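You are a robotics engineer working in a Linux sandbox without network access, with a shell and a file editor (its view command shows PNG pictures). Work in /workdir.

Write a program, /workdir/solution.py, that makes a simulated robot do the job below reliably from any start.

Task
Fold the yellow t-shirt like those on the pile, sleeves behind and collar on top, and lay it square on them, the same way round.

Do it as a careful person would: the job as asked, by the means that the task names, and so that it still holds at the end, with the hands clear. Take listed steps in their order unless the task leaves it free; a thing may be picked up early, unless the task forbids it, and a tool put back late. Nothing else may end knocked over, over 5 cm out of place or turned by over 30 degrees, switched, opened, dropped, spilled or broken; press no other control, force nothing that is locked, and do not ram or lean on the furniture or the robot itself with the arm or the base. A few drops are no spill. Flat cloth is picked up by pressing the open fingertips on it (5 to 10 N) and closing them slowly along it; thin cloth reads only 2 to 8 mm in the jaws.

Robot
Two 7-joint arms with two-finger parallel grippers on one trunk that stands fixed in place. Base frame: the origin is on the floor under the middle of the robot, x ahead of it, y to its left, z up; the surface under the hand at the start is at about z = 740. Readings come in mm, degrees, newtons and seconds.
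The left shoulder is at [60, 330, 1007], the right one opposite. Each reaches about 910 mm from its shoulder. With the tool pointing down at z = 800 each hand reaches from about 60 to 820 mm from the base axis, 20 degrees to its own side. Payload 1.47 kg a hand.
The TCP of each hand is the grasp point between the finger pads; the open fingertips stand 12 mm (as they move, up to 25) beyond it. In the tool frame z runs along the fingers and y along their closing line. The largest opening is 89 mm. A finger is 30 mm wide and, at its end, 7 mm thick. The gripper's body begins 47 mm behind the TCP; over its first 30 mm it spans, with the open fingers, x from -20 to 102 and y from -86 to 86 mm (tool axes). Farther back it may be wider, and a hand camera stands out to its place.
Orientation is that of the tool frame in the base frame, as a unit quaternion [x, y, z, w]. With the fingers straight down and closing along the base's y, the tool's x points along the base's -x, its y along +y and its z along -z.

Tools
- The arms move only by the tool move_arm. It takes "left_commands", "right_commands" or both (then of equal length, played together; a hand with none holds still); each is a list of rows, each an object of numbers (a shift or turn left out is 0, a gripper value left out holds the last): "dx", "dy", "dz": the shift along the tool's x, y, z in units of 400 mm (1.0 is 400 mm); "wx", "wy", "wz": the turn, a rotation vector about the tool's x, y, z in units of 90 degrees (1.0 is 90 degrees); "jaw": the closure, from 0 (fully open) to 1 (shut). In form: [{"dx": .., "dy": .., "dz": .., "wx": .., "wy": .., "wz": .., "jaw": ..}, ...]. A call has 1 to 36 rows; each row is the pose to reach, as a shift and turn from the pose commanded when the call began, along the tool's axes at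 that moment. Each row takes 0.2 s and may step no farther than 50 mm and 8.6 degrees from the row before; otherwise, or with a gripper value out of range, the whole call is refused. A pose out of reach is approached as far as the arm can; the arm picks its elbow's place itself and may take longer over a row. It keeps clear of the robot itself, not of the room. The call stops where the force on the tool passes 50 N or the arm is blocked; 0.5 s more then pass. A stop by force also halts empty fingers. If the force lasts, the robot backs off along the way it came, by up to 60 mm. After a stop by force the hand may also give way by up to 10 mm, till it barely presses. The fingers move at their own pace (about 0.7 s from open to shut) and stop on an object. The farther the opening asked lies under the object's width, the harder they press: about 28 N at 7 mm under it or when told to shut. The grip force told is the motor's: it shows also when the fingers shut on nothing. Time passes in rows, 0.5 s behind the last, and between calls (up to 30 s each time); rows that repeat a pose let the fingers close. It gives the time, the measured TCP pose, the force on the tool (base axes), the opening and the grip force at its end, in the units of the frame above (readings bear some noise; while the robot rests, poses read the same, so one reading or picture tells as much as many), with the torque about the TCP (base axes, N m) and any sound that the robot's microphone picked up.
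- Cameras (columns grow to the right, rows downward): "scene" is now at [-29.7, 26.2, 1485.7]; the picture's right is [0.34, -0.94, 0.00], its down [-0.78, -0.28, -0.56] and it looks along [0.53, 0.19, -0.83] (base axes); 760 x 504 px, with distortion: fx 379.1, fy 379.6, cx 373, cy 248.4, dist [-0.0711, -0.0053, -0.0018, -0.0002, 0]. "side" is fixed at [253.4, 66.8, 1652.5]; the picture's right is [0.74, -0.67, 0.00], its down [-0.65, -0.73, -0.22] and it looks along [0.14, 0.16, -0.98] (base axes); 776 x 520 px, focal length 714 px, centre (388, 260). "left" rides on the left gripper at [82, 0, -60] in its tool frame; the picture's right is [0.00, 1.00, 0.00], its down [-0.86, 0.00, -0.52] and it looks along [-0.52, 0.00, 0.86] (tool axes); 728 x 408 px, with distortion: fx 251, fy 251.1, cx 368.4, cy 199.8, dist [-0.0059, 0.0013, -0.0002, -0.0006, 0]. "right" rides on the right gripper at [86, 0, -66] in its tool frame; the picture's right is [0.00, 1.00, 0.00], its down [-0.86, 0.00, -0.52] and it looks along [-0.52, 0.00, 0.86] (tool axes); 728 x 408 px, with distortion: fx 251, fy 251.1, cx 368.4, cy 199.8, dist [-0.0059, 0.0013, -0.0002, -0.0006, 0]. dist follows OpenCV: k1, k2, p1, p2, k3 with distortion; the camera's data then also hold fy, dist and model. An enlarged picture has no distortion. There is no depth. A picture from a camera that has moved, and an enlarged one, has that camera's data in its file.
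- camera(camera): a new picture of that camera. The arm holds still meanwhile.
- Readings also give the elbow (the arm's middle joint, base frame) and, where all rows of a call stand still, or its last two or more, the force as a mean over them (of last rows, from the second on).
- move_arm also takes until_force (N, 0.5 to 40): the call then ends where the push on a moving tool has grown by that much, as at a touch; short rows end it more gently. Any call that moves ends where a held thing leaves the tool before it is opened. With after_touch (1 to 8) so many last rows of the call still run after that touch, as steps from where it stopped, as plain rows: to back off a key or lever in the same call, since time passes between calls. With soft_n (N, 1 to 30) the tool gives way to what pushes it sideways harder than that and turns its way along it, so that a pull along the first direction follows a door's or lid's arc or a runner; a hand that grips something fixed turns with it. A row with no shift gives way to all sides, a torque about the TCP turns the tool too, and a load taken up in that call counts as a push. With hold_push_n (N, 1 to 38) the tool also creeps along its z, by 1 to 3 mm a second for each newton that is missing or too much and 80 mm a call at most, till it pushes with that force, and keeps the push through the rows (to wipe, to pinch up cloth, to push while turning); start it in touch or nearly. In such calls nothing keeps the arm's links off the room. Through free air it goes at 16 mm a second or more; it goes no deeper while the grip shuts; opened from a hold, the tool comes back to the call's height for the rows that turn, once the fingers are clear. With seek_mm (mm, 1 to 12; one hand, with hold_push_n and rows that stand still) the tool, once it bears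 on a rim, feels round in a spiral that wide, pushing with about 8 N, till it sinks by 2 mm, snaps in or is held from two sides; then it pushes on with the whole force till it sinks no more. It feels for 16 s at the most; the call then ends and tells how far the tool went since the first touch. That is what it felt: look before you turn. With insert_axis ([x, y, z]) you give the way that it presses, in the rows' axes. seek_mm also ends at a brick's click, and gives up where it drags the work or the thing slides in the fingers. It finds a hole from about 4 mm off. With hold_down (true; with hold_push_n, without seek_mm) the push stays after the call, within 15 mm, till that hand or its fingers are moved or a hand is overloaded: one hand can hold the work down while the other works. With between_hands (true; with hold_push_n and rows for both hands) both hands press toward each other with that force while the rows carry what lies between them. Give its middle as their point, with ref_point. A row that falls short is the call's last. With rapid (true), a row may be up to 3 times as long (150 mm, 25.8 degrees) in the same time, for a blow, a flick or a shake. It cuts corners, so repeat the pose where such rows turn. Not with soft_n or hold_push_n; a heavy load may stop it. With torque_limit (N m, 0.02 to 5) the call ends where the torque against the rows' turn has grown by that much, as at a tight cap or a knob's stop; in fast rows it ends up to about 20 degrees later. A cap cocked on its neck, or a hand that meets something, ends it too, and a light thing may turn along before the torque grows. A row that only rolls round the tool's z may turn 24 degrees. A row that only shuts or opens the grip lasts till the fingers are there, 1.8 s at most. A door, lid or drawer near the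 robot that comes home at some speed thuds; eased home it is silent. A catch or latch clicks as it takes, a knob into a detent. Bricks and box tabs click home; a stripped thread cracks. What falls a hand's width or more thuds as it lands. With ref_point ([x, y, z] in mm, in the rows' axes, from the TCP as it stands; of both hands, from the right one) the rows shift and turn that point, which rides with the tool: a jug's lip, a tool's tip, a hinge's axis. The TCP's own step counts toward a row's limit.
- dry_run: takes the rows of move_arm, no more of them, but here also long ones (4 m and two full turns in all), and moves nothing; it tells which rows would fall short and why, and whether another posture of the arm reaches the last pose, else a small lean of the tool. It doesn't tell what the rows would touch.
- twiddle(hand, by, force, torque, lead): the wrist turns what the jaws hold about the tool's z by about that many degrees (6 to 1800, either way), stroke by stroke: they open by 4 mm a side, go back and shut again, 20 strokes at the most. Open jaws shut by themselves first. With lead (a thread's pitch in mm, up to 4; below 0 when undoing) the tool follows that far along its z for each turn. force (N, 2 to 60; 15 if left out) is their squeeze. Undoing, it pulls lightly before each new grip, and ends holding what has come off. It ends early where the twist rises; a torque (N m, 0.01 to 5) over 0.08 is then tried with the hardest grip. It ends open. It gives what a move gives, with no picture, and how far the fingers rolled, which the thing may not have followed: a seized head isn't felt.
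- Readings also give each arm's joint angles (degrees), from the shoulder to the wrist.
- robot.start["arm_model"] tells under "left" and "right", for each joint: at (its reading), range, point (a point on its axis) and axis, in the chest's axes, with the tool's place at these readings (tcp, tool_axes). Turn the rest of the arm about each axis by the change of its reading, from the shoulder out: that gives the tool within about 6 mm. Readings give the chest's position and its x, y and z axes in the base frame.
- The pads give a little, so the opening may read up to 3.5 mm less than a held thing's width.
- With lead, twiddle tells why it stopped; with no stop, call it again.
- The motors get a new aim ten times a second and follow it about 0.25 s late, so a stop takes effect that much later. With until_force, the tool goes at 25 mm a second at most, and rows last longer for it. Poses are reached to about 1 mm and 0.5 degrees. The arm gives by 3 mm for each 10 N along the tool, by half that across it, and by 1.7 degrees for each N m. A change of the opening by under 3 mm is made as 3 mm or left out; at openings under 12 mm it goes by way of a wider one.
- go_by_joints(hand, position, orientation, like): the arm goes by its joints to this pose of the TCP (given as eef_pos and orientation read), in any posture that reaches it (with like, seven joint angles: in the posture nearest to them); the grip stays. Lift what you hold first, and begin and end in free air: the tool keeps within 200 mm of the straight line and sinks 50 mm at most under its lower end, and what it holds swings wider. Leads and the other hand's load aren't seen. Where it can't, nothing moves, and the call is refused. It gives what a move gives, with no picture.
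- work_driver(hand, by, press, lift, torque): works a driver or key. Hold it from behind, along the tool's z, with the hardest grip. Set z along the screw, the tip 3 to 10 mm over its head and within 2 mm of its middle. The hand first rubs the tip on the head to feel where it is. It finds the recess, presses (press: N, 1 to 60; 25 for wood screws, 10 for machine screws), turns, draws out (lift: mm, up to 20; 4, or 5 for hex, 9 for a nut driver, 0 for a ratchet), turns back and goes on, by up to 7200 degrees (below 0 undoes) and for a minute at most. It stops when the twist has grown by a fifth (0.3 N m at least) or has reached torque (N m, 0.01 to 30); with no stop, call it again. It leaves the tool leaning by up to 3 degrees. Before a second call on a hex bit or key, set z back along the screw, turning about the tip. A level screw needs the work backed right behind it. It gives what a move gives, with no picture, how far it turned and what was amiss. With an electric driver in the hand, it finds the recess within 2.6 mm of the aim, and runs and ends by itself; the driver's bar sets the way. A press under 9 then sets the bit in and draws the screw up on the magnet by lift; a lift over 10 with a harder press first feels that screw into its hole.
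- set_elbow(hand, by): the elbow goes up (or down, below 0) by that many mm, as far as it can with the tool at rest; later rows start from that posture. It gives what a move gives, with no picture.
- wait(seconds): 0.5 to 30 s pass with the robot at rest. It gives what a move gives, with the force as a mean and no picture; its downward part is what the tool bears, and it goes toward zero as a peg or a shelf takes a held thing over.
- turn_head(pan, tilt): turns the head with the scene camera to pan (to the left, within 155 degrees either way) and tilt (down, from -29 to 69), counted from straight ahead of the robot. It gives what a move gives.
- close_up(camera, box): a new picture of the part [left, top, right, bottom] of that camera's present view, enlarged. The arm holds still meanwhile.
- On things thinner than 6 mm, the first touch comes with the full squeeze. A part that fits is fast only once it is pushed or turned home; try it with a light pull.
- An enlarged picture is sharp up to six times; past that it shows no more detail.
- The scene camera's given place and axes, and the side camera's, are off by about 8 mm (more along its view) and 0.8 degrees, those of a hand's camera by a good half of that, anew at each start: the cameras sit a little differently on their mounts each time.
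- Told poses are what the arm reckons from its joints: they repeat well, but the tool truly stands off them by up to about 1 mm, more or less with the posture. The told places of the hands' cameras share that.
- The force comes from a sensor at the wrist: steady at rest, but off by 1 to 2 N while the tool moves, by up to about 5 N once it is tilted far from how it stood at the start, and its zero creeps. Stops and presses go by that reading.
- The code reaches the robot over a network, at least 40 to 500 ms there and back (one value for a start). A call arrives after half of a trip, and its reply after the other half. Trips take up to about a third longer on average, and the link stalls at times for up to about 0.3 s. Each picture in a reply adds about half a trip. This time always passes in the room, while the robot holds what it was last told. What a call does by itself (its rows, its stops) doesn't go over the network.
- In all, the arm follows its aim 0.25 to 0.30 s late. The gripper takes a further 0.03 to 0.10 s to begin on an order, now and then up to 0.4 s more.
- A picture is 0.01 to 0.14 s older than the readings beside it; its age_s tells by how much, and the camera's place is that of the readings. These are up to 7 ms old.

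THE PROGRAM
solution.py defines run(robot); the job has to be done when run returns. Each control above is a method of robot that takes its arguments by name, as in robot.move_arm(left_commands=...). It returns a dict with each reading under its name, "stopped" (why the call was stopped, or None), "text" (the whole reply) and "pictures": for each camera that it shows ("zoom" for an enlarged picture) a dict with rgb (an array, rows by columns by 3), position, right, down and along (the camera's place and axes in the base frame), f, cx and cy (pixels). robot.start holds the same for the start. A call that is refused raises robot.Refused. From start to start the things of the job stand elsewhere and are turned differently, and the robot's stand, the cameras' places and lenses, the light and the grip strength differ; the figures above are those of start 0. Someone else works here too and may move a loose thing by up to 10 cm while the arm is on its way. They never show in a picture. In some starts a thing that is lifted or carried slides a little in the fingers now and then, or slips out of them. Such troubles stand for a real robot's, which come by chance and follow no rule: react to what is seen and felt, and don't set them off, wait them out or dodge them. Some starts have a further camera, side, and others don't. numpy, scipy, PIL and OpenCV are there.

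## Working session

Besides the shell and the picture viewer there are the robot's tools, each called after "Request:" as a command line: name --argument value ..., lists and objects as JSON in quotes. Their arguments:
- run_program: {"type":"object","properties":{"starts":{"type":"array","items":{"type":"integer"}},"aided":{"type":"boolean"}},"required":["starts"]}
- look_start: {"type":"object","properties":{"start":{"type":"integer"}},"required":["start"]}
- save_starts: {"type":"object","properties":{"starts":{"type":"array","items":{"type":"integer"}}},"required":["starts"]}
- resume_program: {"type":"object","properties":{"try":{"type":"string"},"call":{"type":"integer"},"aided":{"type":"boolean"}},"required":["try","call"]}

Start 0 reads:
t: 0.0
left_eef_pos: [451.9, 448.4, 1087.1]
left_orientation: [-0.001, 1.0, 0.0, -0.001]
left_force: [0.0, 0.0, 0.0]
left_ft_torque: [0.0, 0.0, 0.0]
left_finger_gap: 88.8
left_gripper_force: 0.0
left_joint angles: [-78.3, -22.9, 49.8, 110.5, 17.3, 85.1, 147.7]
left_elbow: [83.0, 240.9, 1290.2]
right_eef_pos: [462.3, -5.2, 1062.9]
right_orientation: [-0.001, 1.0, 0.0, 0.0]
right_force: [0.0, 0.0, 0.0]
right_ft_torque: [0.0, 0.0, 0.0]
right_finger_gap: 88.8
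right_gripper_force: 0.0
right_joint angles: [29.2, 7.6, 10.6, 92.1, -1.5, 80.3, -140.1]
right_elbow: [133.9, -278.2, 1290.9]
chest position: [0.1, 0.0, 1007.0]
chest axes: [[1.0, 0.0, 0.0], [0.0, 1.0, 0.0], [0.0, 0.0, 1.0]]
head pan, tilt: [19.9, 56.0]
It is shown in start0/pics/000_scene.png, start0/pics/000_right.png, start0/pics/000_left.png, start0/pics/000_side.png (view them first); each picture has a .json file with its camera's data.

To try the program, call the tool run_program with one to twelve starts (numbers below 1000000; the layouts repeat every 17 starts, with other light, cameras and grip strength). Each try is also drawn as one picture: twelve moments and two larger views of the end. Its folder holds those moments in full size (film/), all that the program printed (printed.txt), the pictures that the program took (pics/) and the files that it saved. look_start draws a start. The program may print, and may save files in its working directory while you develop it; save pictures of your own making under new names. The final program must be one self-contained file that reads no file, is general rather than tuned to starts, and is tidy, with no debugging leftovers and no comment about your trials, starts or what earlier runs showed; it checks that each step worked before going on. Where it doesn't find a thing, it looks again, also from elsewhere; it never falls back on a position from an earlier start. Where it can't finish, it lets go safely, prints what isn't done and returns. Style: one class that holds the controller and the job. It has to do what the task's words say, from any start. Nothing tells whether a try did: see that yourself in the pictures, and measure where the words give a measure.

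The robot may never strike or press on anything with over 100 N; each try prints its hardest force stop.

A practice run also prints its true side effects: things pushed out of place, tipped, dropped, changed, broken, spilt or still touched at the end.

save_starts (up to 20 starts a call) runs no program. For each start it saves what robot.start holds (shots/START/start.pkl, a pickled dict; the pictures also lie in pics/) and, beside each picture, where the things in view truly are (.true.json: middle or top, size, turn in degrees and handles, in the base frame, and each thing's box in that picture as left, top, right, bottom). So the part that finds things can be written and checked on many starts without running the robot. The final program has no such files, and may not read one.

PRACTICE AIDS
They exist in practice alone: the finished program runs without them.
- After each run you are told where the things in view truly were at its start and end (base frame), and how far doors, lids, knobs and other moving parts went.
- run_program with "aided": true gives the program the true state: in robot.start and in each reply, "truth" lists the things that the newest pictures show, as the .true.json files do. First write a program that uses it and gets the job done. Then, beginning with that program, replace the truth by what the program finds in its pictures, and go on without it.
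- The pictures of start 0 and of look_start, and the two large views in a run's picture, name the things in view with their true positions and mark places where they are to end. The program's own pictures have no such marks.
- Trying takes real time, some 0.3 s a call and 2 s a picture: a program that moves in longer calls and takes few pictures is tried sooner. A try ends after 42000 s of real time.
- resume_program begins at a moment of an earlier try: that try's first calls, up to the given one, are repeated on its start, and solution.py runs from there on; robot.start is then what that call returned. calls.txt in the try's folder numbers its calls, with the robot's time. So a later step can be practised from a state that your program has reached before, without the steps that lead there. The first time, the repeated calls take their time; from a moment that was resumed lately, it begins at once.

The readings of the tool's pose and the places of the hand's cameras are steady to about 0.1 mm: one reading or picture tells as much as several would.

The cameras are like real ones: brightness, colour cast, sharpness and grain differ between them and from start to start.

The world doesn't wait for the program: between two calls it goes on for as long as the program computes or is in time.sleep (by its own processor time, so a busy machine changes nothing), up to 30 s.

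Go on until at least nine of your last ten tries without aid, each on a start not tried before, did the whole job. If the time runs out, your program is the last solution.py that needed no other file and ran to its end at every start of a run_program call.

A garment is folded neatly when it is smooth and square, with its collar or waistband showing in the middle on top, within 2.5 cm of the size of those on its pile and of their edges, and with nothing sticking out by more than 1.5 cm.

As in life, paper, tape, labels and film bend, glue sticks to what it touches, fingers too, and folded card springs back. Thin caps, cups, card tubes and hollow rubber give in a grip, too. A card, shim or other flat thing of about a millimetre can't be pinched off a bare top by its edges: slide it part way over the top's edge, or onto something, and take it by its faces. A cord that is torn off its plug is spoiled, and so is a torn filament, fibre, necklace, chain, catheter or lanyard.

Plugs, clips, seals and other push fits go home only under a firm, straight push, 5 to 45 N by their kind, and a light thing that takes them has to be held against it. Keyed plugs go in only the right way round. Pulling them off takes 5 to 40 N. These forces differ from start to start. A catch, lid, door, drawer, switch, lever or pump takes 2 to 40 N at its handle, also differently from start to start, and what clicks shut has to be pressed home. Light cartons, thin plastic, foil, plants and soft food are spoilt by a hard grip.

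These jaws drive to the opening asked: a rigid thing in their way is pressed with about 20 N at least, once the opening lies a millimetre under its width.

```bash
cd /workdir; ls -laR . | head -50; cat start0/pics/*.json; nproc; python3 --version; pip list 2>/dev/null
```

```text
.:
total 16
drwxr-xr-x  4 agent agent 4096 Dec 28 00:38 .
drwxr-xr-x 22 root  root  4096 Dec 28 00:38 ..
drwxr-xr-x  2 agent agent 4096 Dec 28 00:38 pics
drwxr-xr-x  3 agent agent 4096 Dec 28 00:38 start0

./pics:
total 8
drwxr-xr-x 2 agent agent 4096 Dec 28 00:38 .
drwxr-xr-x 4 agent agent 4096 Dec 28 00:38 ..

./start0:
total 12
drwxr-xr-x 3 agent agent 4096 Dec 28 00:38 .
drwxr-xr-x 4 agent agent 4096 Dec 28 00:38 ..
drwxr-xr-x 2 agent agent 4096 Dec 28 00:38 pics

./start0/pics:
total 1488
drwxr-xr-x 2 agent agent   4096 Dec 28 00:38 .
drwxr-xr-x 3 agent agent   4096 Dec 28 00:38 ..
-rw-r--r-- 1 agent agent    274 Jan  1  1970 000_left.json
-rw-r--r-- 1 agent agent 345643 Jan  1  1970 000_left.png
-rw-r--r-- 1 agent agent    273 Jan  1  1970 000_right.json
-rw-r--r-- 1 agent agent 299343 Jan  1  1970 000_right.png
-rw-r--r-- 1 agent agent    275 Jan  1  1970 000_scene.json
-rw-r--r-- 1 agent agent 422519 Jan  1  1970 000_scene.png
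-rw-r--r-- 1 agent agent    194 Jan  1  1970 000_side.json
-rw-r--r-- 1 agent agent 418840 Jan  1  1970 000_side.png
{"position": [369.4, 447.3, 1147.2], "right": [-0.0031, 1.0, -0.0004], "down": [0.8557, 0.0029, 0.5175], "along": [0.5175, 0.0014, -0.8557], "f": 251.0, "cx": 368.4, "cy": 199.8, "fy": 251.1, "dist": [-0.0059, 0.0013, -0.0002, -0.0006, 0], "model": "radial", "age_s": 0.048}{"position": [375.8, -6.2, 1128.8], "right": [-0.0016, 1.0, -0.0005], "down": [0.8549, 0.0016, 0.5189], "along": [0.5189, 0.0004, -0.8549], "f": 251.0, "cx": 368.4, "cy": 199.8, "fy": 251.1, "dist": [-0.0059, 0.0013, -0.0002, -0.0006, 0], "model": "radial", "age_s": 0.045}{"position": [-29.7, 26.2, 1485.7], "right": [0.3404, -0.9403, 0.0], "down": [-0.7795, -0.2822, -0.5593], "along": [0.5259, 0.1904, -0.829], "f": 379.1, "cx": 373.0, "cy": 248.4, "fy": 379.6, "dist": [-0.0711, -0.0053, -0.0018, -0.0002, 0], "model": "radial", "age_s": 0.025}{"position": [253.4, 66.8, 1652.5], "right": [0.7442, -0.6679, 0.0], "down": [-0.652, -0.7265, -0.2169], "along": [0.1449, 0.1614, -0.9762], "f": 714.3, "cx": 388.0, "cy": 260.0, "age_s": 0.041}2
Python 3.13.15
```

View /workdir/start0/pics/000_scene.png

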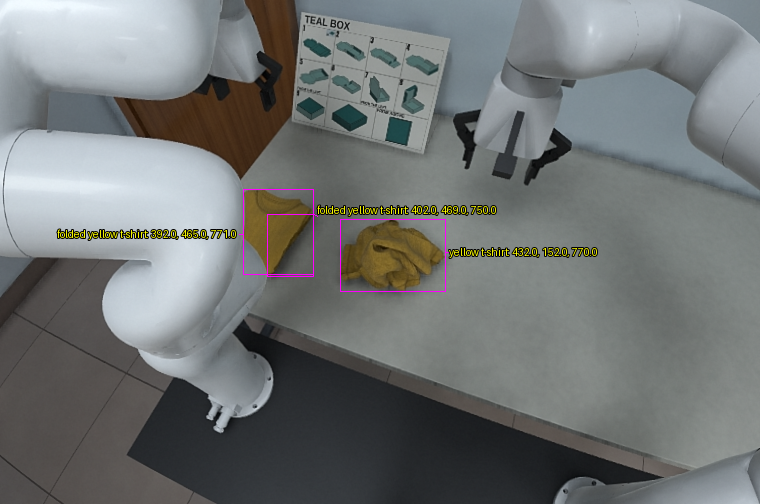

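View /workdir/start0/pics/000_side.png

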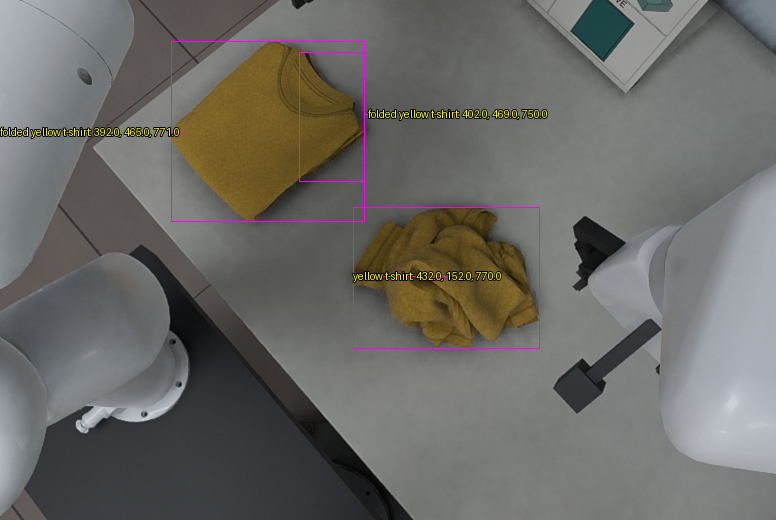

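View /workdir/start0/pics/000_left.png

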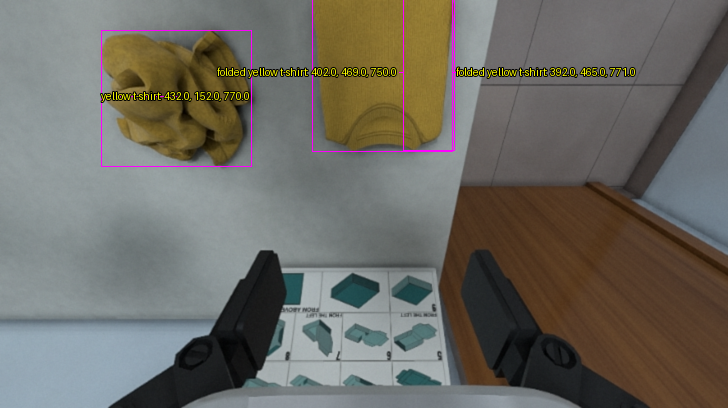

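View /workdir/start0/pics/000_right.png

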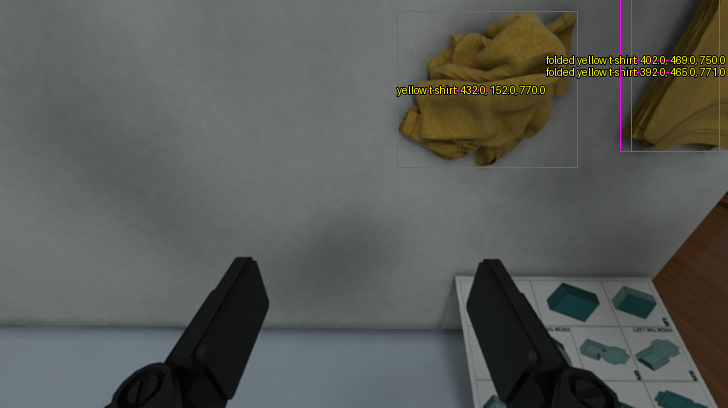

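Request:
save_starts --starts '[0,1,2,3,4,5,6,7,8,9,10,11,12,13,14,15,16]'

```text
shots/0: start.pkl, pics/000_scene.true.json, pics/000_right.true.json, pics/000_left.true.json, pics/000_side.true.json
shots/1: start.pkl, pics/000_scene.true.json, pics/000_right.true.json, pics/000_left.true.json, pics/000_side.true.json
shots/2: start.pkl, pics/000_scene.true.json, pics/000_right.true.json, pics/000_left.true.json, pics/000_side.true.json
shots/3: start.pkl, pics/000_scene.true.json, pics/000_right.true.json, pics/000_left.true.json, pics/000_side.true.json
shots/4: start.pkl, pics/000_scene.true.json, pics/000_right.true.json, pics/000_left.true.json, pics/000_side.true.json
shots/5: start.pkl, pics/000_scene.true.json, pics/000_right.true.json, pics/000_left.true.json, pics/000_side.true.json
shots/6: start.pkl, pics/000_scene.true.json, pics/000_right.true.json, pics/000_left.true.json, pics/000_side.true.json
shots/7: start.pkl, pics/000_scene.true.json, pics/000_right.true.json, pics/000_left.true.json, pics/000_side.true.json
shots/8: start.pkl, pics/000_scene.true.json, pics/000_right.true.json, pics/000_left.true.json, pics/000_side.true.json
shots/9: start.pkl, pics/000_scene.true.json, pics/000_right.true.json, pics/000_left.true.json, pics/000_side.true.json
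shots/10: start.pkl, pics/000_scene.true.json, pics/000_right.true.json, pics/000_left.true.json, pics/000_side.true.json
shots/11: start.pkl, pics/000_scene.true.json, pics/000_right.true.json, pics/000_left.true.json, pics/000_side.true.json
shots/12: start.pkl, pics/000_scene.true.json, pics/000_right.true.json, pics/000_left.true.json, pics/000_side.true.json
shots/13: start.pkl, pics/000_scene.true.json, pics/000_right.true.json, pics/000_left.true.json, pics/000_side.true.json
shots/14: start.pkl, pics/000_scene.true.json, pics/000_right.true.json, pics/000_left.true.json, pics/000_side.true.json
shots/15: start.pkl, pics/000_scene.true.json, pics/000_right.true.json, pics/000_left.true.json, pics/000_side.true.json
shots/16: start.pkl, pics/000_scene.true.json, pics/000_right.true.json, pics/000_left.true.json, pics/000_side.true.json
```

```bash
free -g; python3 -c "
import numpy, scipy, cv2, PIL; print(numpy.__version__, scipy.__version__, cv2.__version__, PIL.__version__)"; python3 -c "help('modules')" 2>/dev/null | head -100; which gcc g++ cc clang rustc; lscpu | head -30
```

```text
               total        used        free      shared  buff/cache   available
Mem:               3           0           3           0           0           3
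Swap:              0           0           0
2.3.5 1.16.1 4.12.0 12.3.0

Please wait a moment while I gather a list of all available modules...

OpenGL              _stat               fcntl               readline
PIL                 _statistics         filecmp             reprlib
__future__          _string             fileinput           resource
__hello__           _strptime           fnmatch             rlcompleter
__phello__          _struct             fractions           robot_link
_abc                _suggestions        fsspec              runpy
_aix_support        _symtable           ftplib              sched
_android_support    _sysconfig          functools           scipy
_apple_support      _sysconfigdata__linux_x86_64-linux-gnu gc                  secrets
_ast                _testbuffer         genericpath         select
_asyncio            _testcapi           getopt              selectors
_bisect             _testclinic         getpass             shelve
_blake2             _testclinic_limited gettext             shlex
_bz2                _testexternalinspection glfw                shutil
_codecs             _testimportmultiple glob                signal
_codecs_cn          _testinternalcapi   graphlib            site
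_codecs_hk          _testlimitedcapi    grp                 smtplib
_codecs_iso2022     _testmultiphase     gzip                socket
_codecs_jp          _testsinglephase    hashlib             socketserver
_codecs_kr          _thread             heapq               sqlite3
_codecs_tw          _threading_local    hmac                sre_compile
_collections        _tokenize           html                sre_constants
_collections_abc    _tracemalloc        http                sre_parse
_colorize           _typing             idlelib             ssl
_compat_pickle      _uuid               imaplib             stat
_compression        _warnings           importlib           statistics
_contextvars        _weakref            importlib_resources string
_csv                _weakrefset         inspect             stringprep
_ctypes             _xxtestfuzz         io                  struct
_ctypes_test        _zoneinfo           ipaddress           subprocess
_curses             abc                 itertools           symtable
_curses_panel       absl                json                sys
_datetime           antigravity         keyword             sysconfig
_dbm                argparse            linecache           syslog
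_decimal            array               locale              tabnanny
_elementtree        ast                 logging             tarfile
_functools          asyncio             lzma                tempfile
_gdbm               atexit              mailbox             termios
_hashlib            base64              marshal             test
_heapq              bdb                 math                textwrap
_imp                binascii            mimetypes           this
_interpchannels     bisect              mmap                threading
_interpqueues       builtins            modulefinder        time
_interpreters       bz2                 mujoco              timeit
_io                 cProfile            multiprocessing     tkinter
_ios_support        calendar            netrc               token
_json               cmath               ntpath              tokenize
_locale             cmd                 nturl2path          tomllib
_lsprof             code                numbers             trace
_lzma               codecs              numpy               traceback
_markupbase         codeop              opcode              tracemalloc
_md5                collections         operator            tty
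_multibytecodec     colorsys            optparse            turtle
_multiprocessing    compileall          os                  turtledemo
_opcode             concurrent          pathlib             types
_opcode_metadata    configparser        pdb                 typing
_operator           contextlib          pickle              typing_extensions
_osx_support        contextvars         pickletools         unicodedata
_pickle             copy                pkgutil             unittest
_posixshmem         copyreg             platform            urllib
_posixsubprocess    csv                 plistlib            uuid
_py_abc             ctypes              poplib              venv
_pydatetime         curses              posix               warnings
_pydecimal          cv2                 posixpath           wave
_pyio               dataclasses         pprint              weakref
_pylong             datetime            profile             webbrowser
_pyrepl             dbm                 pstats              wsgiref
_queue              decimal             pty                 xml
_random             difflib             pwd                 xmlrpc
_sha1               dis                 py_compile          xxlimited
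_sha2               doctest             pyclbr              xxlimited_35
_sha3               email               pydoc               xxsubtype
_signal             encodings           pydoc_data          zipapp
_sitebuiltins       ensurepip           pyexpat             zipfile
_socket             enum                queue               zipimport
_sqlite3            errno               quopri              zipp
_sre                etils               random              zlib
_ssl                faulthandler        re                  zoneinfo

Enter any module name to get more help.  Or, type "modules spam" to search
for modules whose name or summary contain the string "spam".
which: no gcc in (/usr/local/sbin:/usr/local/bin:/usr/sbin:/usr/bin:/sbin:/bin)
which: no g++ in (/usr/local/sbin:/usr/local/bin:/usr/sbin:/usr/bin:/sbin:/bin)
which: no cc in (/usr/local/sbin:/usr/local/bin:/usr/sbin:/usr/bin:/sbin:/bin)
which: no clang in (/usr/local/sbin:/usr/local/bin:/usr/sbin:/usr/bin:/sbin:/bin)
which: no rustc in (/usr/local/sbin:/usr/local/bin:/usr/sbin:/usr/bin:/sbin:/bin)
bash: lscpu: command not found
```

```bash
cd /workdir; ls shots/0 shots/0/pics; for i in 0 1 2; do cat shots/$i/pics/000_scene.true.json; echo; done; python3 -c "
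import pickle
s=pickle.load(open('shots/0/start.pkl','rb'))
for k,v in s.items():
    if k=='pictures':
        for c,p in v.items(): print(c,{a:(b if a!='rgb' else b.shape) for a,b in p.items()})
    else: print(k,':',v)
"
```

```text
shots/0:
pics
start.pkl

shots/0/pics:
000_left.json
000_left.png
000_left.true.json
000_right.json
000_right.png
000_right.true.json
000_scene.json
000_scene.png
000_scene.true.json
000_side.json
000_side.png
000_side.true.json
{"time_s": 0.0, "things": [{"name": "yellow t-shirt", "centre": [432.0, 152.0, 770.0], "corners": [[344.0, 147.0, 781.0], [482.0, 36.0, 742.0], [534.0, 182.0, 741.0], [370.0, 252.0, 745.0]], "top_z": 844.0, "own_corners": [[400.0, 146.0, 751.0], [424.0, 136.0, 741.0], [473.0, 57.0, 741.0], [430.0, 255.0, 742.0]], "lies_open": 0.22, "neck": [481.0, 160.0, 742.0], "box": [340, 219, 445, 291]}, {"name": "folded yellow t-shirt", "centre": [392.0, 465.0, 771.0], "size": [189.0, 229.0, 21.0], "yaw": -89.0, "tilt": 0, "foot_top_z": [761.0, 782.0], "box": [243, 189, 313, 274]}, {"name": "folded yellow t-shirt", "centre": [402.0, 469.0, 750.0], "size": [189.0, 229.0, 21.0], "yaw": -91.0, "tilt": 0, "foot_top_z": [738.0, 762.0], "box": [267, 214, 313, 276]}]}
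{"time_s": 0.0, "things": [{"name": "yellow t-shirt", "centre": [574.0, -35.0, 770.0], "corners": [[504.0, -92.0, 748.0], [627.0, -151.0, 742.0], [676.0, -3.0, 741.0], [494.0, 57.0, 746.0]], "top_z": 844.0, "own_corners": [[542.0, -43.0, 751.0], [566.0, -52.0, 741.0], [617.0, -130.0, 741.0], [569.0, 67.0, 742.0]], "lies_open": 0.22, "neck": [623.0, -26.0, 742.0], "box": [305, 223, 393, 293]}, {"name": "folded yellow t-shirt", "centre": [542.0, 216.0, 771.0], "size": [189.0, 229.0, 21.0], "yaw": -89.0, "tilt": 0, "foot_top_z": [761.0, 782.0], "box": [203, 235, 284, 318]}, {"name": "folded yellow t-shirt", "centre": [552.0, 220.0, 750.0], "size": [189.0, 229.0, 21.0], "yaw": -91.0, "tilt": 0, "foot_top_z": [738.0, 762.0], "box": [203, 244, 284, 320]}]}
{"time_s": 0.0, "things": [{"name": "yellow t-shirt", "centre": [517.0, -100.0, 770.0], "corners": [[449.0, -160.0, 748.0], [574.0, -213.0, 742.0], [616.0, -63.0, 741.0], [432.0, -11.0, 746.0]], "top_z": 844.0, "own_corners": [[485.0, -109.0, 751.0], [509.0, -117.0, 741.0], [564.0, -193.0, 741.0], [506.0, 2.0, 742.0]], "lies_open": 0.22, "neck": [564.0, -89.0, 742.0], "box": [350, 226, 455, 311]}, {"name": "folded yellow t-shirt", "centre": [442.0, 215.0, 771.0], "size": [189.0, 229.0, 21.0], "yaw": -89.0, "tilt": 0, "foot_top_z": [761.0, 782.0], "box": [187, 252, 292, 359]}, {"name": "folded yellow t-shirt", "centre": [452.0, 220.0, 750.0], "size": [189.0, 229.0, 21.0], "yaw": -91.0, "tilt": 0, "foot_top_z": [738.0, 762.0], "box": [187, 266, 293, 361]}]}
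stopped : None
text : t: 0.0
left_eef_pos: [451.9, 448.4, 1087.1]
left_orientation: [-0.001, 1.0, 0.0, -0.001]
left_force: [0.0, 0.0, 0.0]
left_ft_torque: [0.0, 0.0, 0.0]
left_finger_gap: 88.8
left_gripper_force: 0.0
left_joint angles: [-78.3, -22.9, 49.8, 110.5, 17.3, 85.1, 147.7]
left_elbow: [83.0, 240.9, 1290.2]
right_eef_pos: [462.3, -5.2, 1062.9]
right_orientation: [-0.001, 1.0, 0.0, 0.0]
right_force: [0.0, 0.0, 0.0]
right_ft_torque: [0.0, 0.0, 0.0]
right_finger_gap: 88.8
right_gripper_force: 0.0
right_joint angles: [29.2, 7.6, 10.6, 92.1, -1.5, 80.3, -140.1]
right_elbow: [133.9, -278.2, 1290.9]
chest position: [0.1, 0.0, 1007.0]
chest axes: [[1.0, 0.0, 0.0], [0.0, 1.0, 0.0], [0.0, 0.0, 1.0]]
head pan, tilt: [19.9, 56.0]
t : 0.0
left_eef_pos : [451.9, 448.4, 1087.1]
left_orientation : [-0.001, 1.0, 0.0, -0.001]
left_force : [0.0, 0.0, 0.0]
left_ft_torque : [0.0, 0.0, 0.0]
left_finger_gap : 88.8
left_gripper_force : 0.0
left_joint angles : [-78.3, -22.9, 49.8, 110.5, 17.3, 85.1, 147.7]
left_elbow : [83.0, 240.9, 1290.2]
right_eef_pos : [462.3, -5.2, 1062.9]
right_orientation : [-0.001, 1.0, 0.0, 0.0]
right_force : [0.0, 0.0, 0.0]
right_ft_torque : [0.0, 0.0, 0.0]
right_finger_gap : 88.8
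right_gripper_force : 0.0
right_joint angles : [29.2, 7.6, 10.6, 92.1, -1.5, 80.3, -140.1]
right_elbow : [133.9, -278.2, 1290.9]
chest position : [0.1, 0.0, 1007.0]
chest axes : [[1.0, 0.0, 0.0], [0.0, 1.0, 0.0], [0.0, 0.0, 1.0]]
head pan, tilt : [19.9, 56.0]
scene {'position': array([ -29.7,   26.2, 1485.7]), 'right': array([ 0.3404, -0.9403,  0.    ]), 'down': array([-0.7795, -0.2822, -0.5593]), 'along': array([ 0.5259,  0.1904, -0.829 ]), 'f': 379.1, 'cx': 373.0, 'cy': 248.4, 'fy': 379.6, 'dist': array([-0.0711, -0.0053, -0.0018, -0.0002,  0.    ]), 'model': 'radial', 'age_s': 0.025, 'rgb': (504, 760, 3)}
right {'position': array([ 375.8,   -6.2, 1128.8]), 'right': array([-1.6e-03,  1.0e+00, -5.0e-04]), 'down': array([0.8549, 0.0016, 0.5189]), 'along': array([ 5.189e-01,  4.000e-04, -8.549e-01]), 'f': 251.0, 'cx': 368.4, 'cy': 199.8, 'fy': 251.1, 'dist': array([-0.0059,  0.0013, -0.0002, -0.0006,  0.    ]), 'model': 'radial', 'age_s': 0.045, 'rgb': (408, 728, 3)}
left {'position': array([ 369.4,  447.3, 1147.2]), 'right': array([-3.1e-03,  1.0e+00, -4.0e-04]), 'down': array([0.8557, 0.0029, 0.5175]), 'along': array([ 0.5175,  0.0014, -0.8557]), 'f': 251.0, 'cx': 368.4, 'cy': 199.8, 'fy': 251.1, 'dist': array([-0.0059,  0.0013, -0.0002, -0.0006,  0.    ]), 'model': 'radial', 'age_s': 0.048, 'rgb': (408, 728, 3)}
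side {'position': array([ 253.4,   66.8, 1652.5]), 'right': array([ 0.7442, -0.6679,  0.    ]), 'down': array([-0.652 , -0.7265, -0.2169]), 'along': array([ 0.1449,  0.1614, -0.9762]), 'f': 714.3, 'cx': 388.0, 'cy': 260.0, 'age_s': 0.041, 'rgb': (520, 776, 3)}
arm_model : {'left': {'at': [-78.34, -22.91, 49.79, 110.49, 17.33, 85.09, 147.7], 'range': [[-175.0, 175.0], [-116.0, 118.0], [-175.0, 175.0], [-3.0, 181.0], [-175.0, 175.0], [-95.0, 178.0], [-175.0, 175.0]], 'point': [[60.0, 330.0, 0.0], [60.0, 330.0, 0.0], [37.0, 218.3, 269.9], [82.5, 240.8, 283.1], [388.3, 407.8, 327.0], [388.3, 407.8, 327.0], [452.3, 448.5, 229.9]], 'axis': [[0.0, 0.0, -1.0], [-0.9794, 0.2021, 0.0], [0.0787, 0.3812, -0.9211], [-0.4901, 0.8194, 0.2973], [-0.8407, -0.5344, 0.087], [-0.5364, 0.844, 0.0006], [0.0016, 0.0003, 1.0]], 'slides': [False, False, False, False, False, False, False], 'tcp': [452.1, 448.5, 80.1], 'tool_axes': [[-1.0, -0.0025, 0.0016], [-0.0025, 1.0, -0.0003], [-0.0016, -0.0003, -1.0]]}, 'right': {'at': [29.2, 7.62, 10.6, 92.14, -1.45, 80.35, -140.12], 'range': [[-175.0, 175.0], [-116.0, 118.0], [-175.0, 175.0], [-3.0, 181.0], [-175.0, 175.0], [-95.0, 178.0], [-175.0, 175.0]], 'point': [[60.0, -330.0, 0.0], [60.0, -330.0, 0.0], [93.9, -311.1, 290.4], [133.8, -277.7, 283.6], [403.9, -54.0, 302.7], [403.9, -54.0, 302.7], [462.2, -5.2, 205.7]], 'axis': [[0.0, 0.0, 1.0], [-0.4879, 0.8729, 0.0], [0.1157, 0.0647, 0.9912], [-0.6387, 0.7691, 0.0244], [0.7559, 0.633, -0.1673], [-0.6421, 0.7666, -0.0006], [0.0007, -0.0003, -1.0]], 'slides': [False, False, False, False, False, False, False], 'tcp': [462.3, -5.3, 55.9], 'tool_axes': [[-1.0, -0.0012, -0.0007], [-0.0012, 1.0, -0.0003], [0.0007, -0.0003, -1.0]]}}
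```

```bash
cd /workdir; mkdir -p dev/view; python3 -c "
import cv2, numpy as np, os
for name,rng in (('a',range(0,9)),('b',range(9,17))):
    ims=[]
    for i in rng:
        im=cv2.imread(f'shots/{i}/pics/000_scene.png')
        im=cv2.resize(im,(640,424))
        cv2.putText(im,str(i),(10,40),0,1.2,(0,0,255),2)
        ims.append(im)
    while len(ims)<9: ims.append(ims[0]*0)
    cv2.imwrite(f'dev/view/scene_{name}.png',np.vstack([np.hstack(ims[k:k+3]) for k in (0,3,6)]))
"
```

```text
(no output)
```

View /workdir/dev/view/scene_a.png

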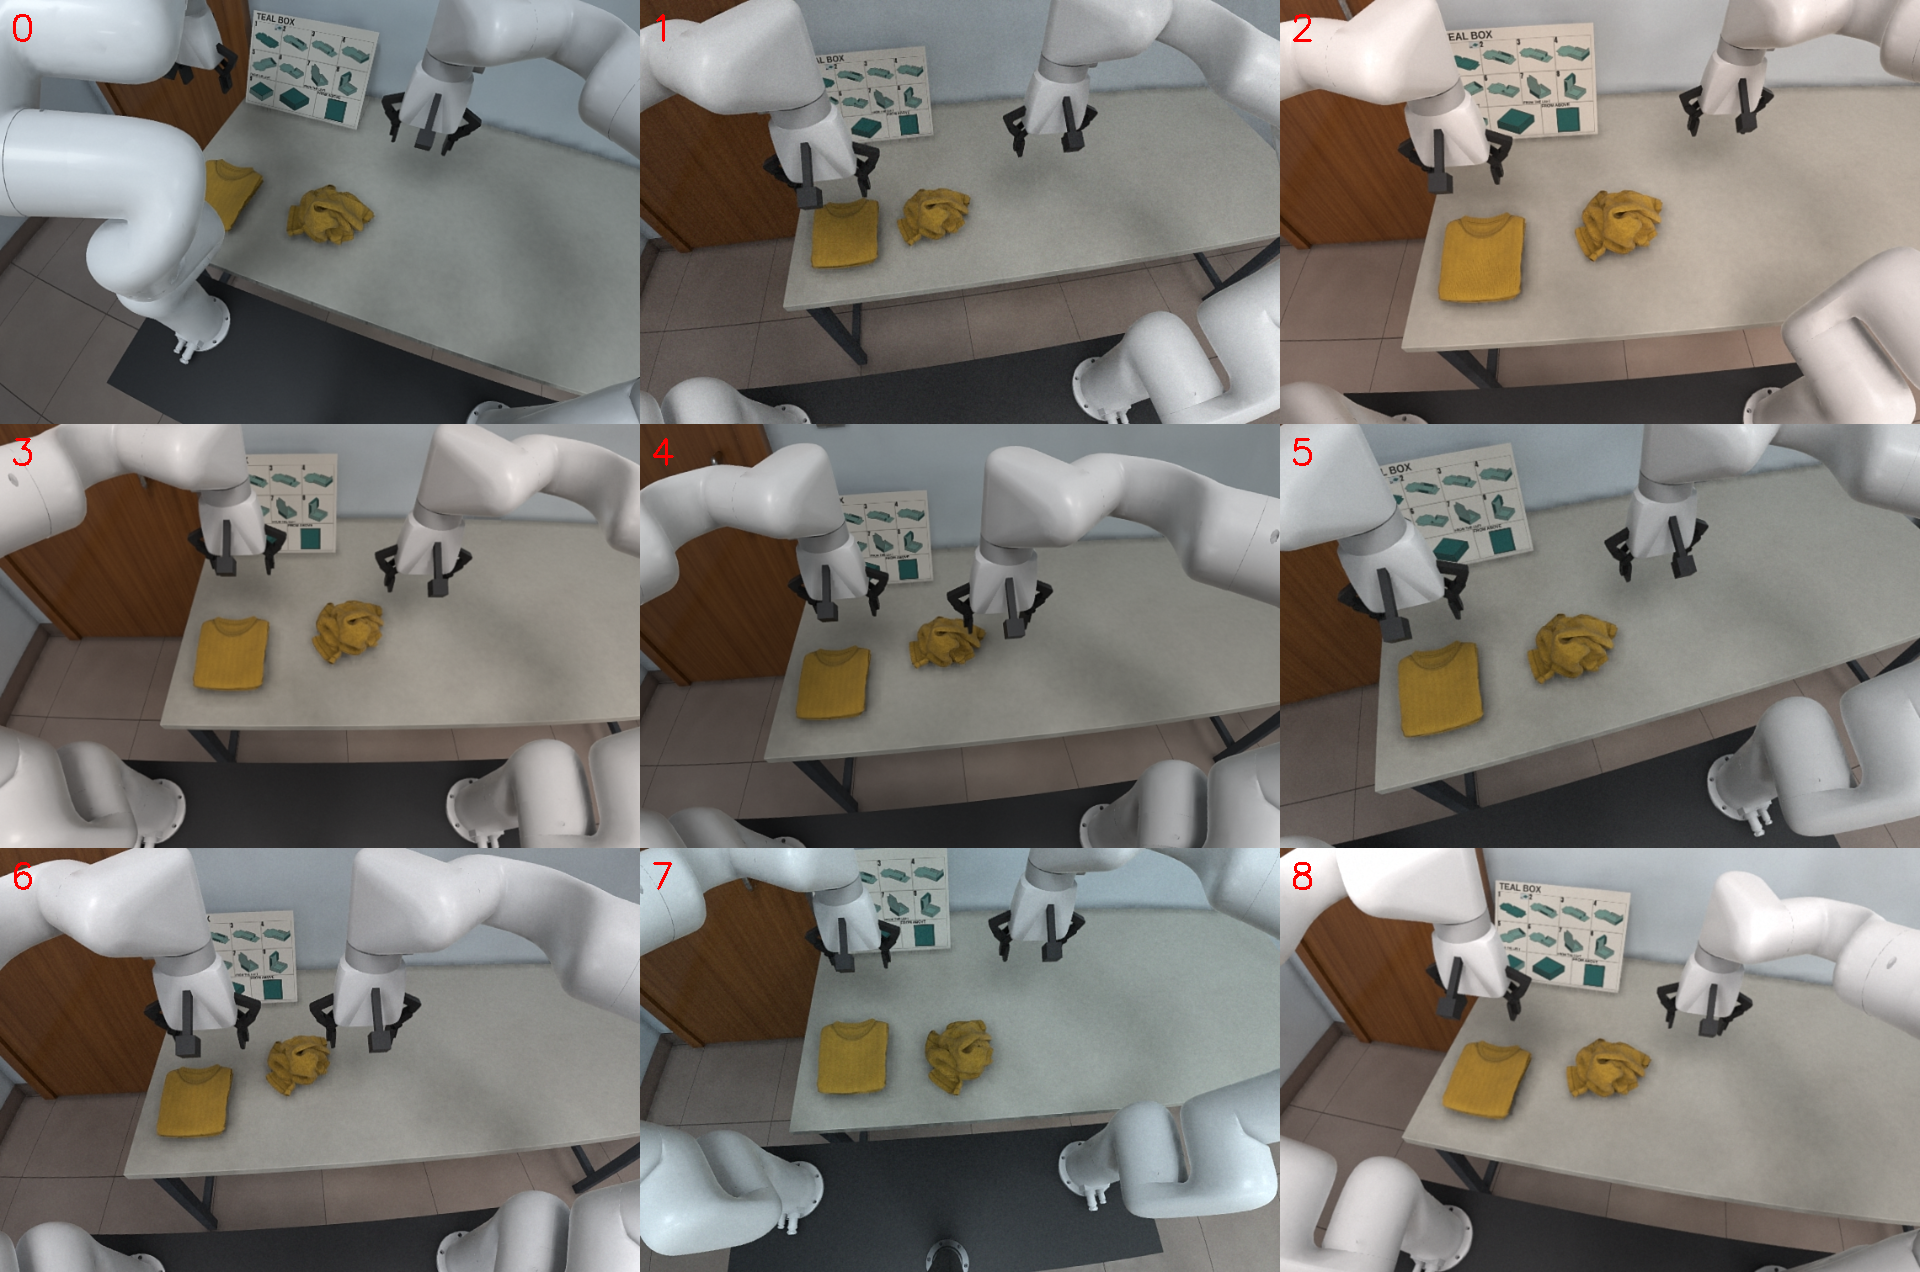

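View /workdir/dev/view/scene_b.png

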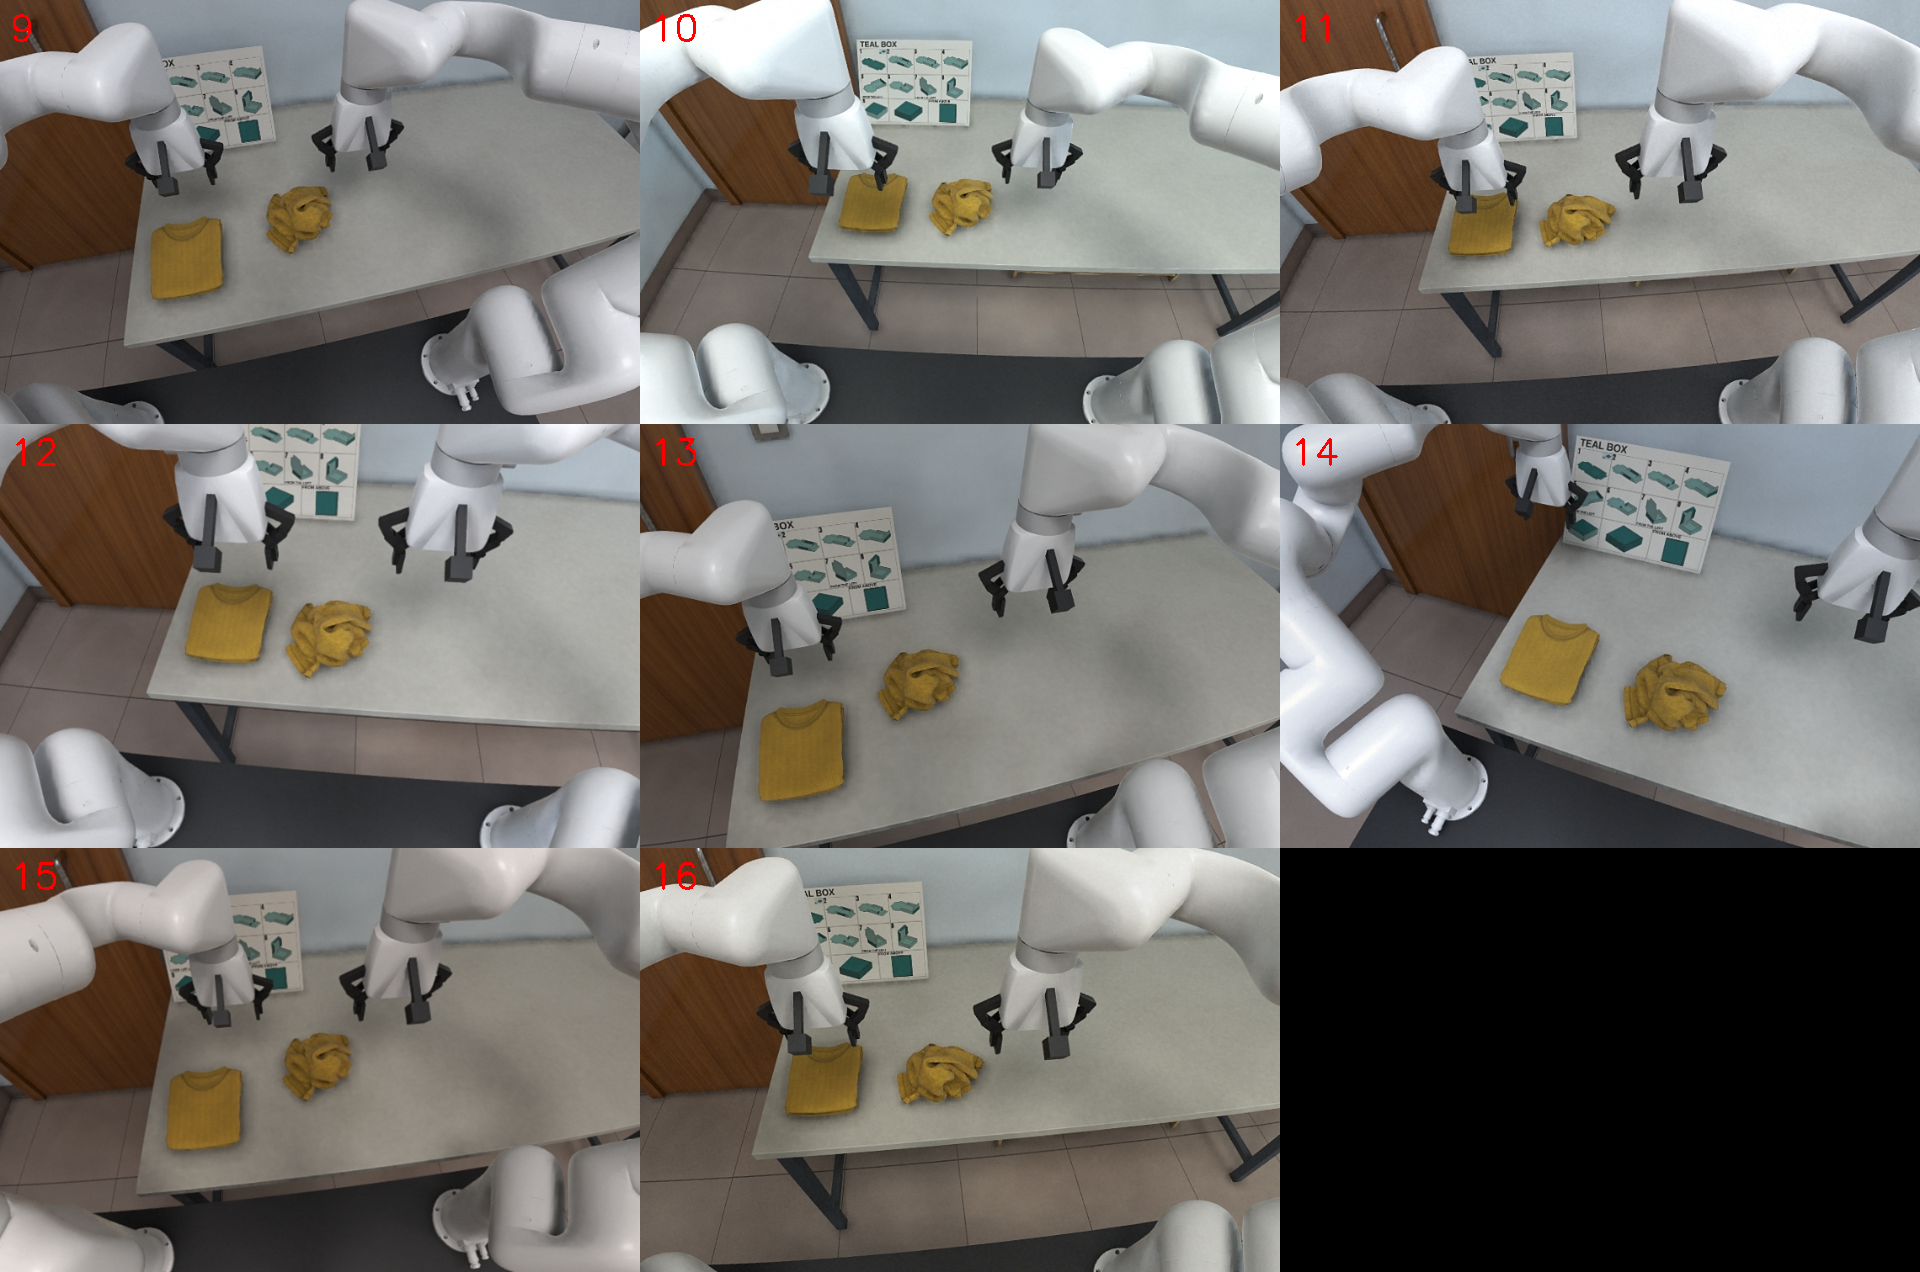

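```bash
cd /workdir; python3 -c "
import pickle, json, numpy as np
for i in range(17):
    s=pickle.load(open(f'shots/{i}/start.pkl','rb'))
    t=json.load(open(f'shots/{i}/pics/000_scene.true.json'))['things']
    sh=t[0]
    oc=np.array(sh['own_corners']); d=oc[3]-oc[2]
    print(i, 'heap',sh['centre'],'ang %.0f'%np.degrees(np.arctan2(d[1],d[0])), 'top',sh['top_z'],'pile',[(x['centre'],x['yaw']) for x in t[1:]], len(t))
    p=s['pictures']['scene']
    print('    ', s['left_eef_pos'],s['right_eef_pos'],s['chest position'],s['head pan, tilt'],p['position'],p['f'],p['rgb'].shape, s['pictures']['left']['f'], s['pictures']['left']['rgb'].shape, list(s['pictures']), s['arm_model']['left']['point'][0])
"

```

```text
0 heap [432.0, 152.0, 770.0] ang 102 top 844.0 pile [([392.0, 465.0, 771.0], -89.0), ([402.0, 469.0, 750.0], -91.0)] 3
     [451.9, 448.4, 1087.1] [462.3, -5.2, 1062.9] [0.1, 0.0, 1007.0] [19.9, 56.0] [ -29.7   26.2 1485.7] 379.1 (504, 760, 3) 251.0 (408, 728, 3) ['scene', 'right', 'left', 'side'] [60.0, 330.0, 0.0]
1 heap [574.0, -35.0, 770.0] ang 104 top 844.0 pile [([542.0, 216.0, 771.0], -89.0), ([552.0, 220.0, 750.0], -91.0)] 3
     [367.2, 136.1, 1104.8] [438.4, -245.5, 1091.5] [0.1, 0.0, 1007.1] [-8.3, 50.4] [ -19.6  -12.1 1493.6] 388.4 (504, 760, 3) 251.0 (408, 728, 3) ['scene', 'right', 'left', 'side'] [60.0, 330.0, 0.0]
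2 heap [517.0, -100.0, 770.0] ang 107 top 844.0 pile [([442.0, 215.0, 771.0], -89.0), ([452.0, 220.0, 750.0], -91.0)] 3
     [428.4, 174.8, 1031.3] [542.9, -279.4, 1010.0] [0.1, -0.1, 1007.1] [-4.5, 52.7] [ -21.5   -6.4 1490.1] 441.6 (504, 760, 3) 251.0 (408, 728, 3) ['scene', 'right', 'left', 'side'] [60.0, 330.0, 0.0]
3 heap [523.0, -96.0, 770.0] ang 118 top 844.0 pile [([442.0, 215.0, 771.0], -89.0), ([452.0, 220.0, 750.0], -91.0)] 3
     [442.9, 134.8, 1057.5] [420.8, -192.1, 1030.8] [-0.0, -0.2, 1007.1] [0.0, 54.9] [ -23.7   -0.  1487.2] 394.5 (504, 760, 3) 251.0 (408, 728, 3) ['scene', 'right', 'left', 'side'] [60.0, 330.0, 0.0]
4 heap [602.0, -45.0, 770.0] ang 94 top 844.0 pile [([492.0, 266.0, 771.0], -89.0), ([502.0, 270.0, 750.0], -91.0)] 3
     [438.5, 148.3, 1069.0] [373.1, -119.1, 1074.2] [-0.1, 0.1, 1007.1] [-5.9, 48.5] [ -17.1   -8.8 1496.4] 391.0 (504, 760, 3) 251.0 (408, 728, 3) ['scene', 'right', 'left', 'side'] [60.0, 330.0, 0.0]
5 heap [469.0, -100.0, 770.0] ang 91 top 844.0 pile [([442.0, 215.0, 771.0], -89.0), ([452.0, 220.0, 750.0], -91.0)] 3
     [368.3, 134.3, 1075.7] [395.9, -240.0, 1045.0] [-0.0, -0.1, 1007.1] [-15.8, 54.8] [ -26.6  -21.3 1487.4] 430.7 (504, 760, 3) 251.0 (408, 728, 3) ['scene', 'right', 'left', 'side'] [60.0, 330.0, 0.0]
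6 heap [614.0, -16.0, 770.0] ang 126 top 844.0 pile [([492.0, 266.0, 771.0], -89.0), ([502.0, 270.0, 750.0], -91.0)] 3
     [371.1, 124.6, 1104.6] [373.0, -120.4, 1094.2] [-0.1, 0.1, 1006.9] [-3.5, 49.1] [ -17.4   -5.2 1495.4] 385.4 (504, 760, 3) 251.0 (408, 728, 3) ['scene', 'right', 'left', 'side'] [60.0, 330.0, 0.0]
7 heap [386.0, -69.0, 770.0] ang 134 top 844.0 pile [([392.0, 215.0, 771.0], -89.0), ([402.0, 220.0, 750.0], -91.0)] 3
     [443.0, 132.5, 1040.2] [419.5, -195.3, 1065.8] [-0.0, -0.1, 1006.8] [-3.3, 60.0] [ -30.1   -4.2 1480.6] 377.5 (504, 760, 3) 251.0 (408, 728, 3) ['scene', 'right', 'left', 'side'] [60.0, 330.0, 0.0]
8 heap [533.0, 65.0, 770.0] ang 107 top 844.0 pile [([442.0, 365.0, 771.0], -89.0), ([452.0, 370.0, 750.0], -91.0)] 3
     [377.4, 267.7, 1086.9] [481.8, -102.0, 1012.9] [0.1, -0.1, 1006.9] [9.5, 51.9] [ -21.5   13.5 1491.4] 414.7 (504, 760, 3) 251.0 (408, 728, 3) ['scene', 'right', 'left', 'side'] [60.0, 330.0, 0.0]
9 heap [515.0, -92.0, 770.0] ang 121 top 844.0 pile [([442.0, 215.0, 771.0], -89.0), ([452.0, 220.0, 750.0], -91.0)] 3
     [443.0, 134.2, 1025.6] [420.0, -194.6, 1031.5] [0.0, -0.0, 1007.0] [-13.0, 53.6] [ -24.3  -17.9 1489. ] 379.8 (504, 760, 3) 251.0 (408, 728, 3) ['scene', 'right', 'left', 'side'] [60.0, 330.0, 0.0]
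10 heap [599.0, -4.0, 770.0] ang 125 top 844.0 pile [([592.0, 266.0, 771.0], -89.0), ([602.0, 270.0, 750.0], -91.0)] 3
     [343.7, 187.3, 1109.6] [441.3, -139.2, 1033.7] [-0.0, -0.1, 1007.2] [2.3, 50.1] [ -18.4    3.3 1494. ] 379.7 (504, 760, 3) 251.0 (408, 728, 3) ['scene', 'right', 'left', 'side'] [60.0, 330.0, 0.0]
11 heap [589.0, -5.0, 770.0] ang 98 top 844.0 pile [([592.0, 265.0, 771.0], -89.0), ([602.0, 269.0, 750.0], -91.0)] 3
     [430.7, 169.4, 1028.6] [360.4, -152.6, 1105.6] [0.1, 0.0, 1007.0] [-4.2, 49.5] [ -17.9   -6.2 1494.9] 382.4 (504, 760, 3) 251.0 (408, 728, 3) ['scene', 'right', 'left', 'side'] [60.0, 330.0, 0.0]
12 heap [477.0, 24.0, 770.0] ang 123 top 844.0 pile [([492.0, 266.0, 771.0], -89.0), ([502.0, 270.0, 750.0], -91.0)] 3
     [358.2, 158.2, 1108.6] [372.7, -120.4, 1099.0] [0.1, -0.1, 1007.0] [4.9, 55.3] [ -24.6    6.6 1486.7] 454.5 (504, 760, 3) 251.0 (408, 728, 3) ['scene', 'right', 'left', 'side'] [60.0, 330.0, 0.0]
13 heap [519.0, -68.0, 770.0] ang 105 top 844.0 pile [([392.0, 215.0, 771.0], -89.0), ([402.0, 220.0, 750.0], -91.0)] 3
     [439.3, 147.4, 1002.4] [391.4, -246.3, 1093.0] [0.2, -0.1, 1007.0] [-12.7, 47.2] [ -17.5  -19.  1498.3] 420.8 (504, 760, 3) 251.0 (408, 728, 3) ['scene', 'right', 'left', 'side'] [60.0, 330.0, 0.0]
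14 heap [392.0, -28.0, 770.0] ang 108 top 844.0 pile [([392.0, 265.0, 771.0], -89.0), ([402.0, 270.0, 750.0], -91.0), ([891.0, 190.0, 873.0], -90.0)] 4
     [566.5, 320.2, 1013.9] [410.8, -211.7, 1071.8] [-0.2, 0.2, 1007.0] [19.2, 52.7] [ -25.8   26.5 1490.2] 444.5 (504, 760, 3) 251.0 (408, 728, 3) ['scene', 'right', 'left', 'side'] [60.0, 330.0, 0.0]
15 heap [499.0, -83.0, 770.0] ang 120 top 844.0 pile [([392.0, 215.0, 771.0], -89.0), ([402.0, 219.0, 750.0], -91.0)] 3
     [452.3, 98.1, 1013.5] [350.0, -175.4, 1098.0] [-0.1, -0.1, 1007.0] [-7.4, 53.4] [ -22.7  -10.3 1489.3] 391.8 (504, 760, 3) 251.0 (408, 728, 3) ['scene', 'right', 'left', 'side'] [60.0, 330.0, 0.0]
16 heap [582.0, -29.0, 770.0] ang 95 top 844.0 pile [([592.0, 265.0, 771.0], -89.0), ([602.0, 269.0, 750.0], -91.0)] 3
     [431.4, 168.5, 1061.6] [359.3, -155.6, 1096.9] [-0.0, -0.1, 1007.0] [-4.7, 49.8] [ -18.3   -6.8 1494.4] 438.5 (504, 760, 3) 251.0 (408, 728, 3) ['scene', 'right', 'left', 'side'] [60.0, 330.0, 0.0]
```

Request:
look_start --start 3

```text
t: 0.0
left_eef_pos: [442.9, 134.8, 1057.5]
left_orientation: [0.0, 1.0, 0.0, 0.0]
left_force: [0.0, 0.0, 0.0]
left_ft_torque: [0.0, 0.0, 0.0]
left_finger_gap: 88.7
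left_gripper_force: 0.1
left_joint angles: [55.2, -10.8, -25.6, 112.4, -4.7, 77.4, -148.9]
left_elbow: [74.2, 349.9, 1304.1]
right_eef_pos: [420.8, -192.1, 1030.8]
right_orientation: [0.001, 1.0, 0.002, -0.002]
right_force: [0.0, 0.0, 0.0]
right_ft_torque: [0.0, 0.0, 0.0]
right_finger_gap: 88.7
right_gripper_force: 0.1
right_joint angles: [80.9, -29.7, -48.8, 123.5, -22.1, 78.1, -138.9]
right_elbow: [81.1, -450.0, 1279.1]
chest position: [-0.0, -0.2, 1007.1]
chest axes: [[1.0, 0.0004, 0.0], [-0.0004, 1.0, 0.0], [0.0, 0.0, 1.0]]
head pan, tilt: [0.0, 54.9]
pictures: runs/002_start3/pics/000_scene.png, runs/002_start3/pics/000_right.png, runs/002_start3/pics/000_left.png, runs/002_start3/pics/000_side.png
```

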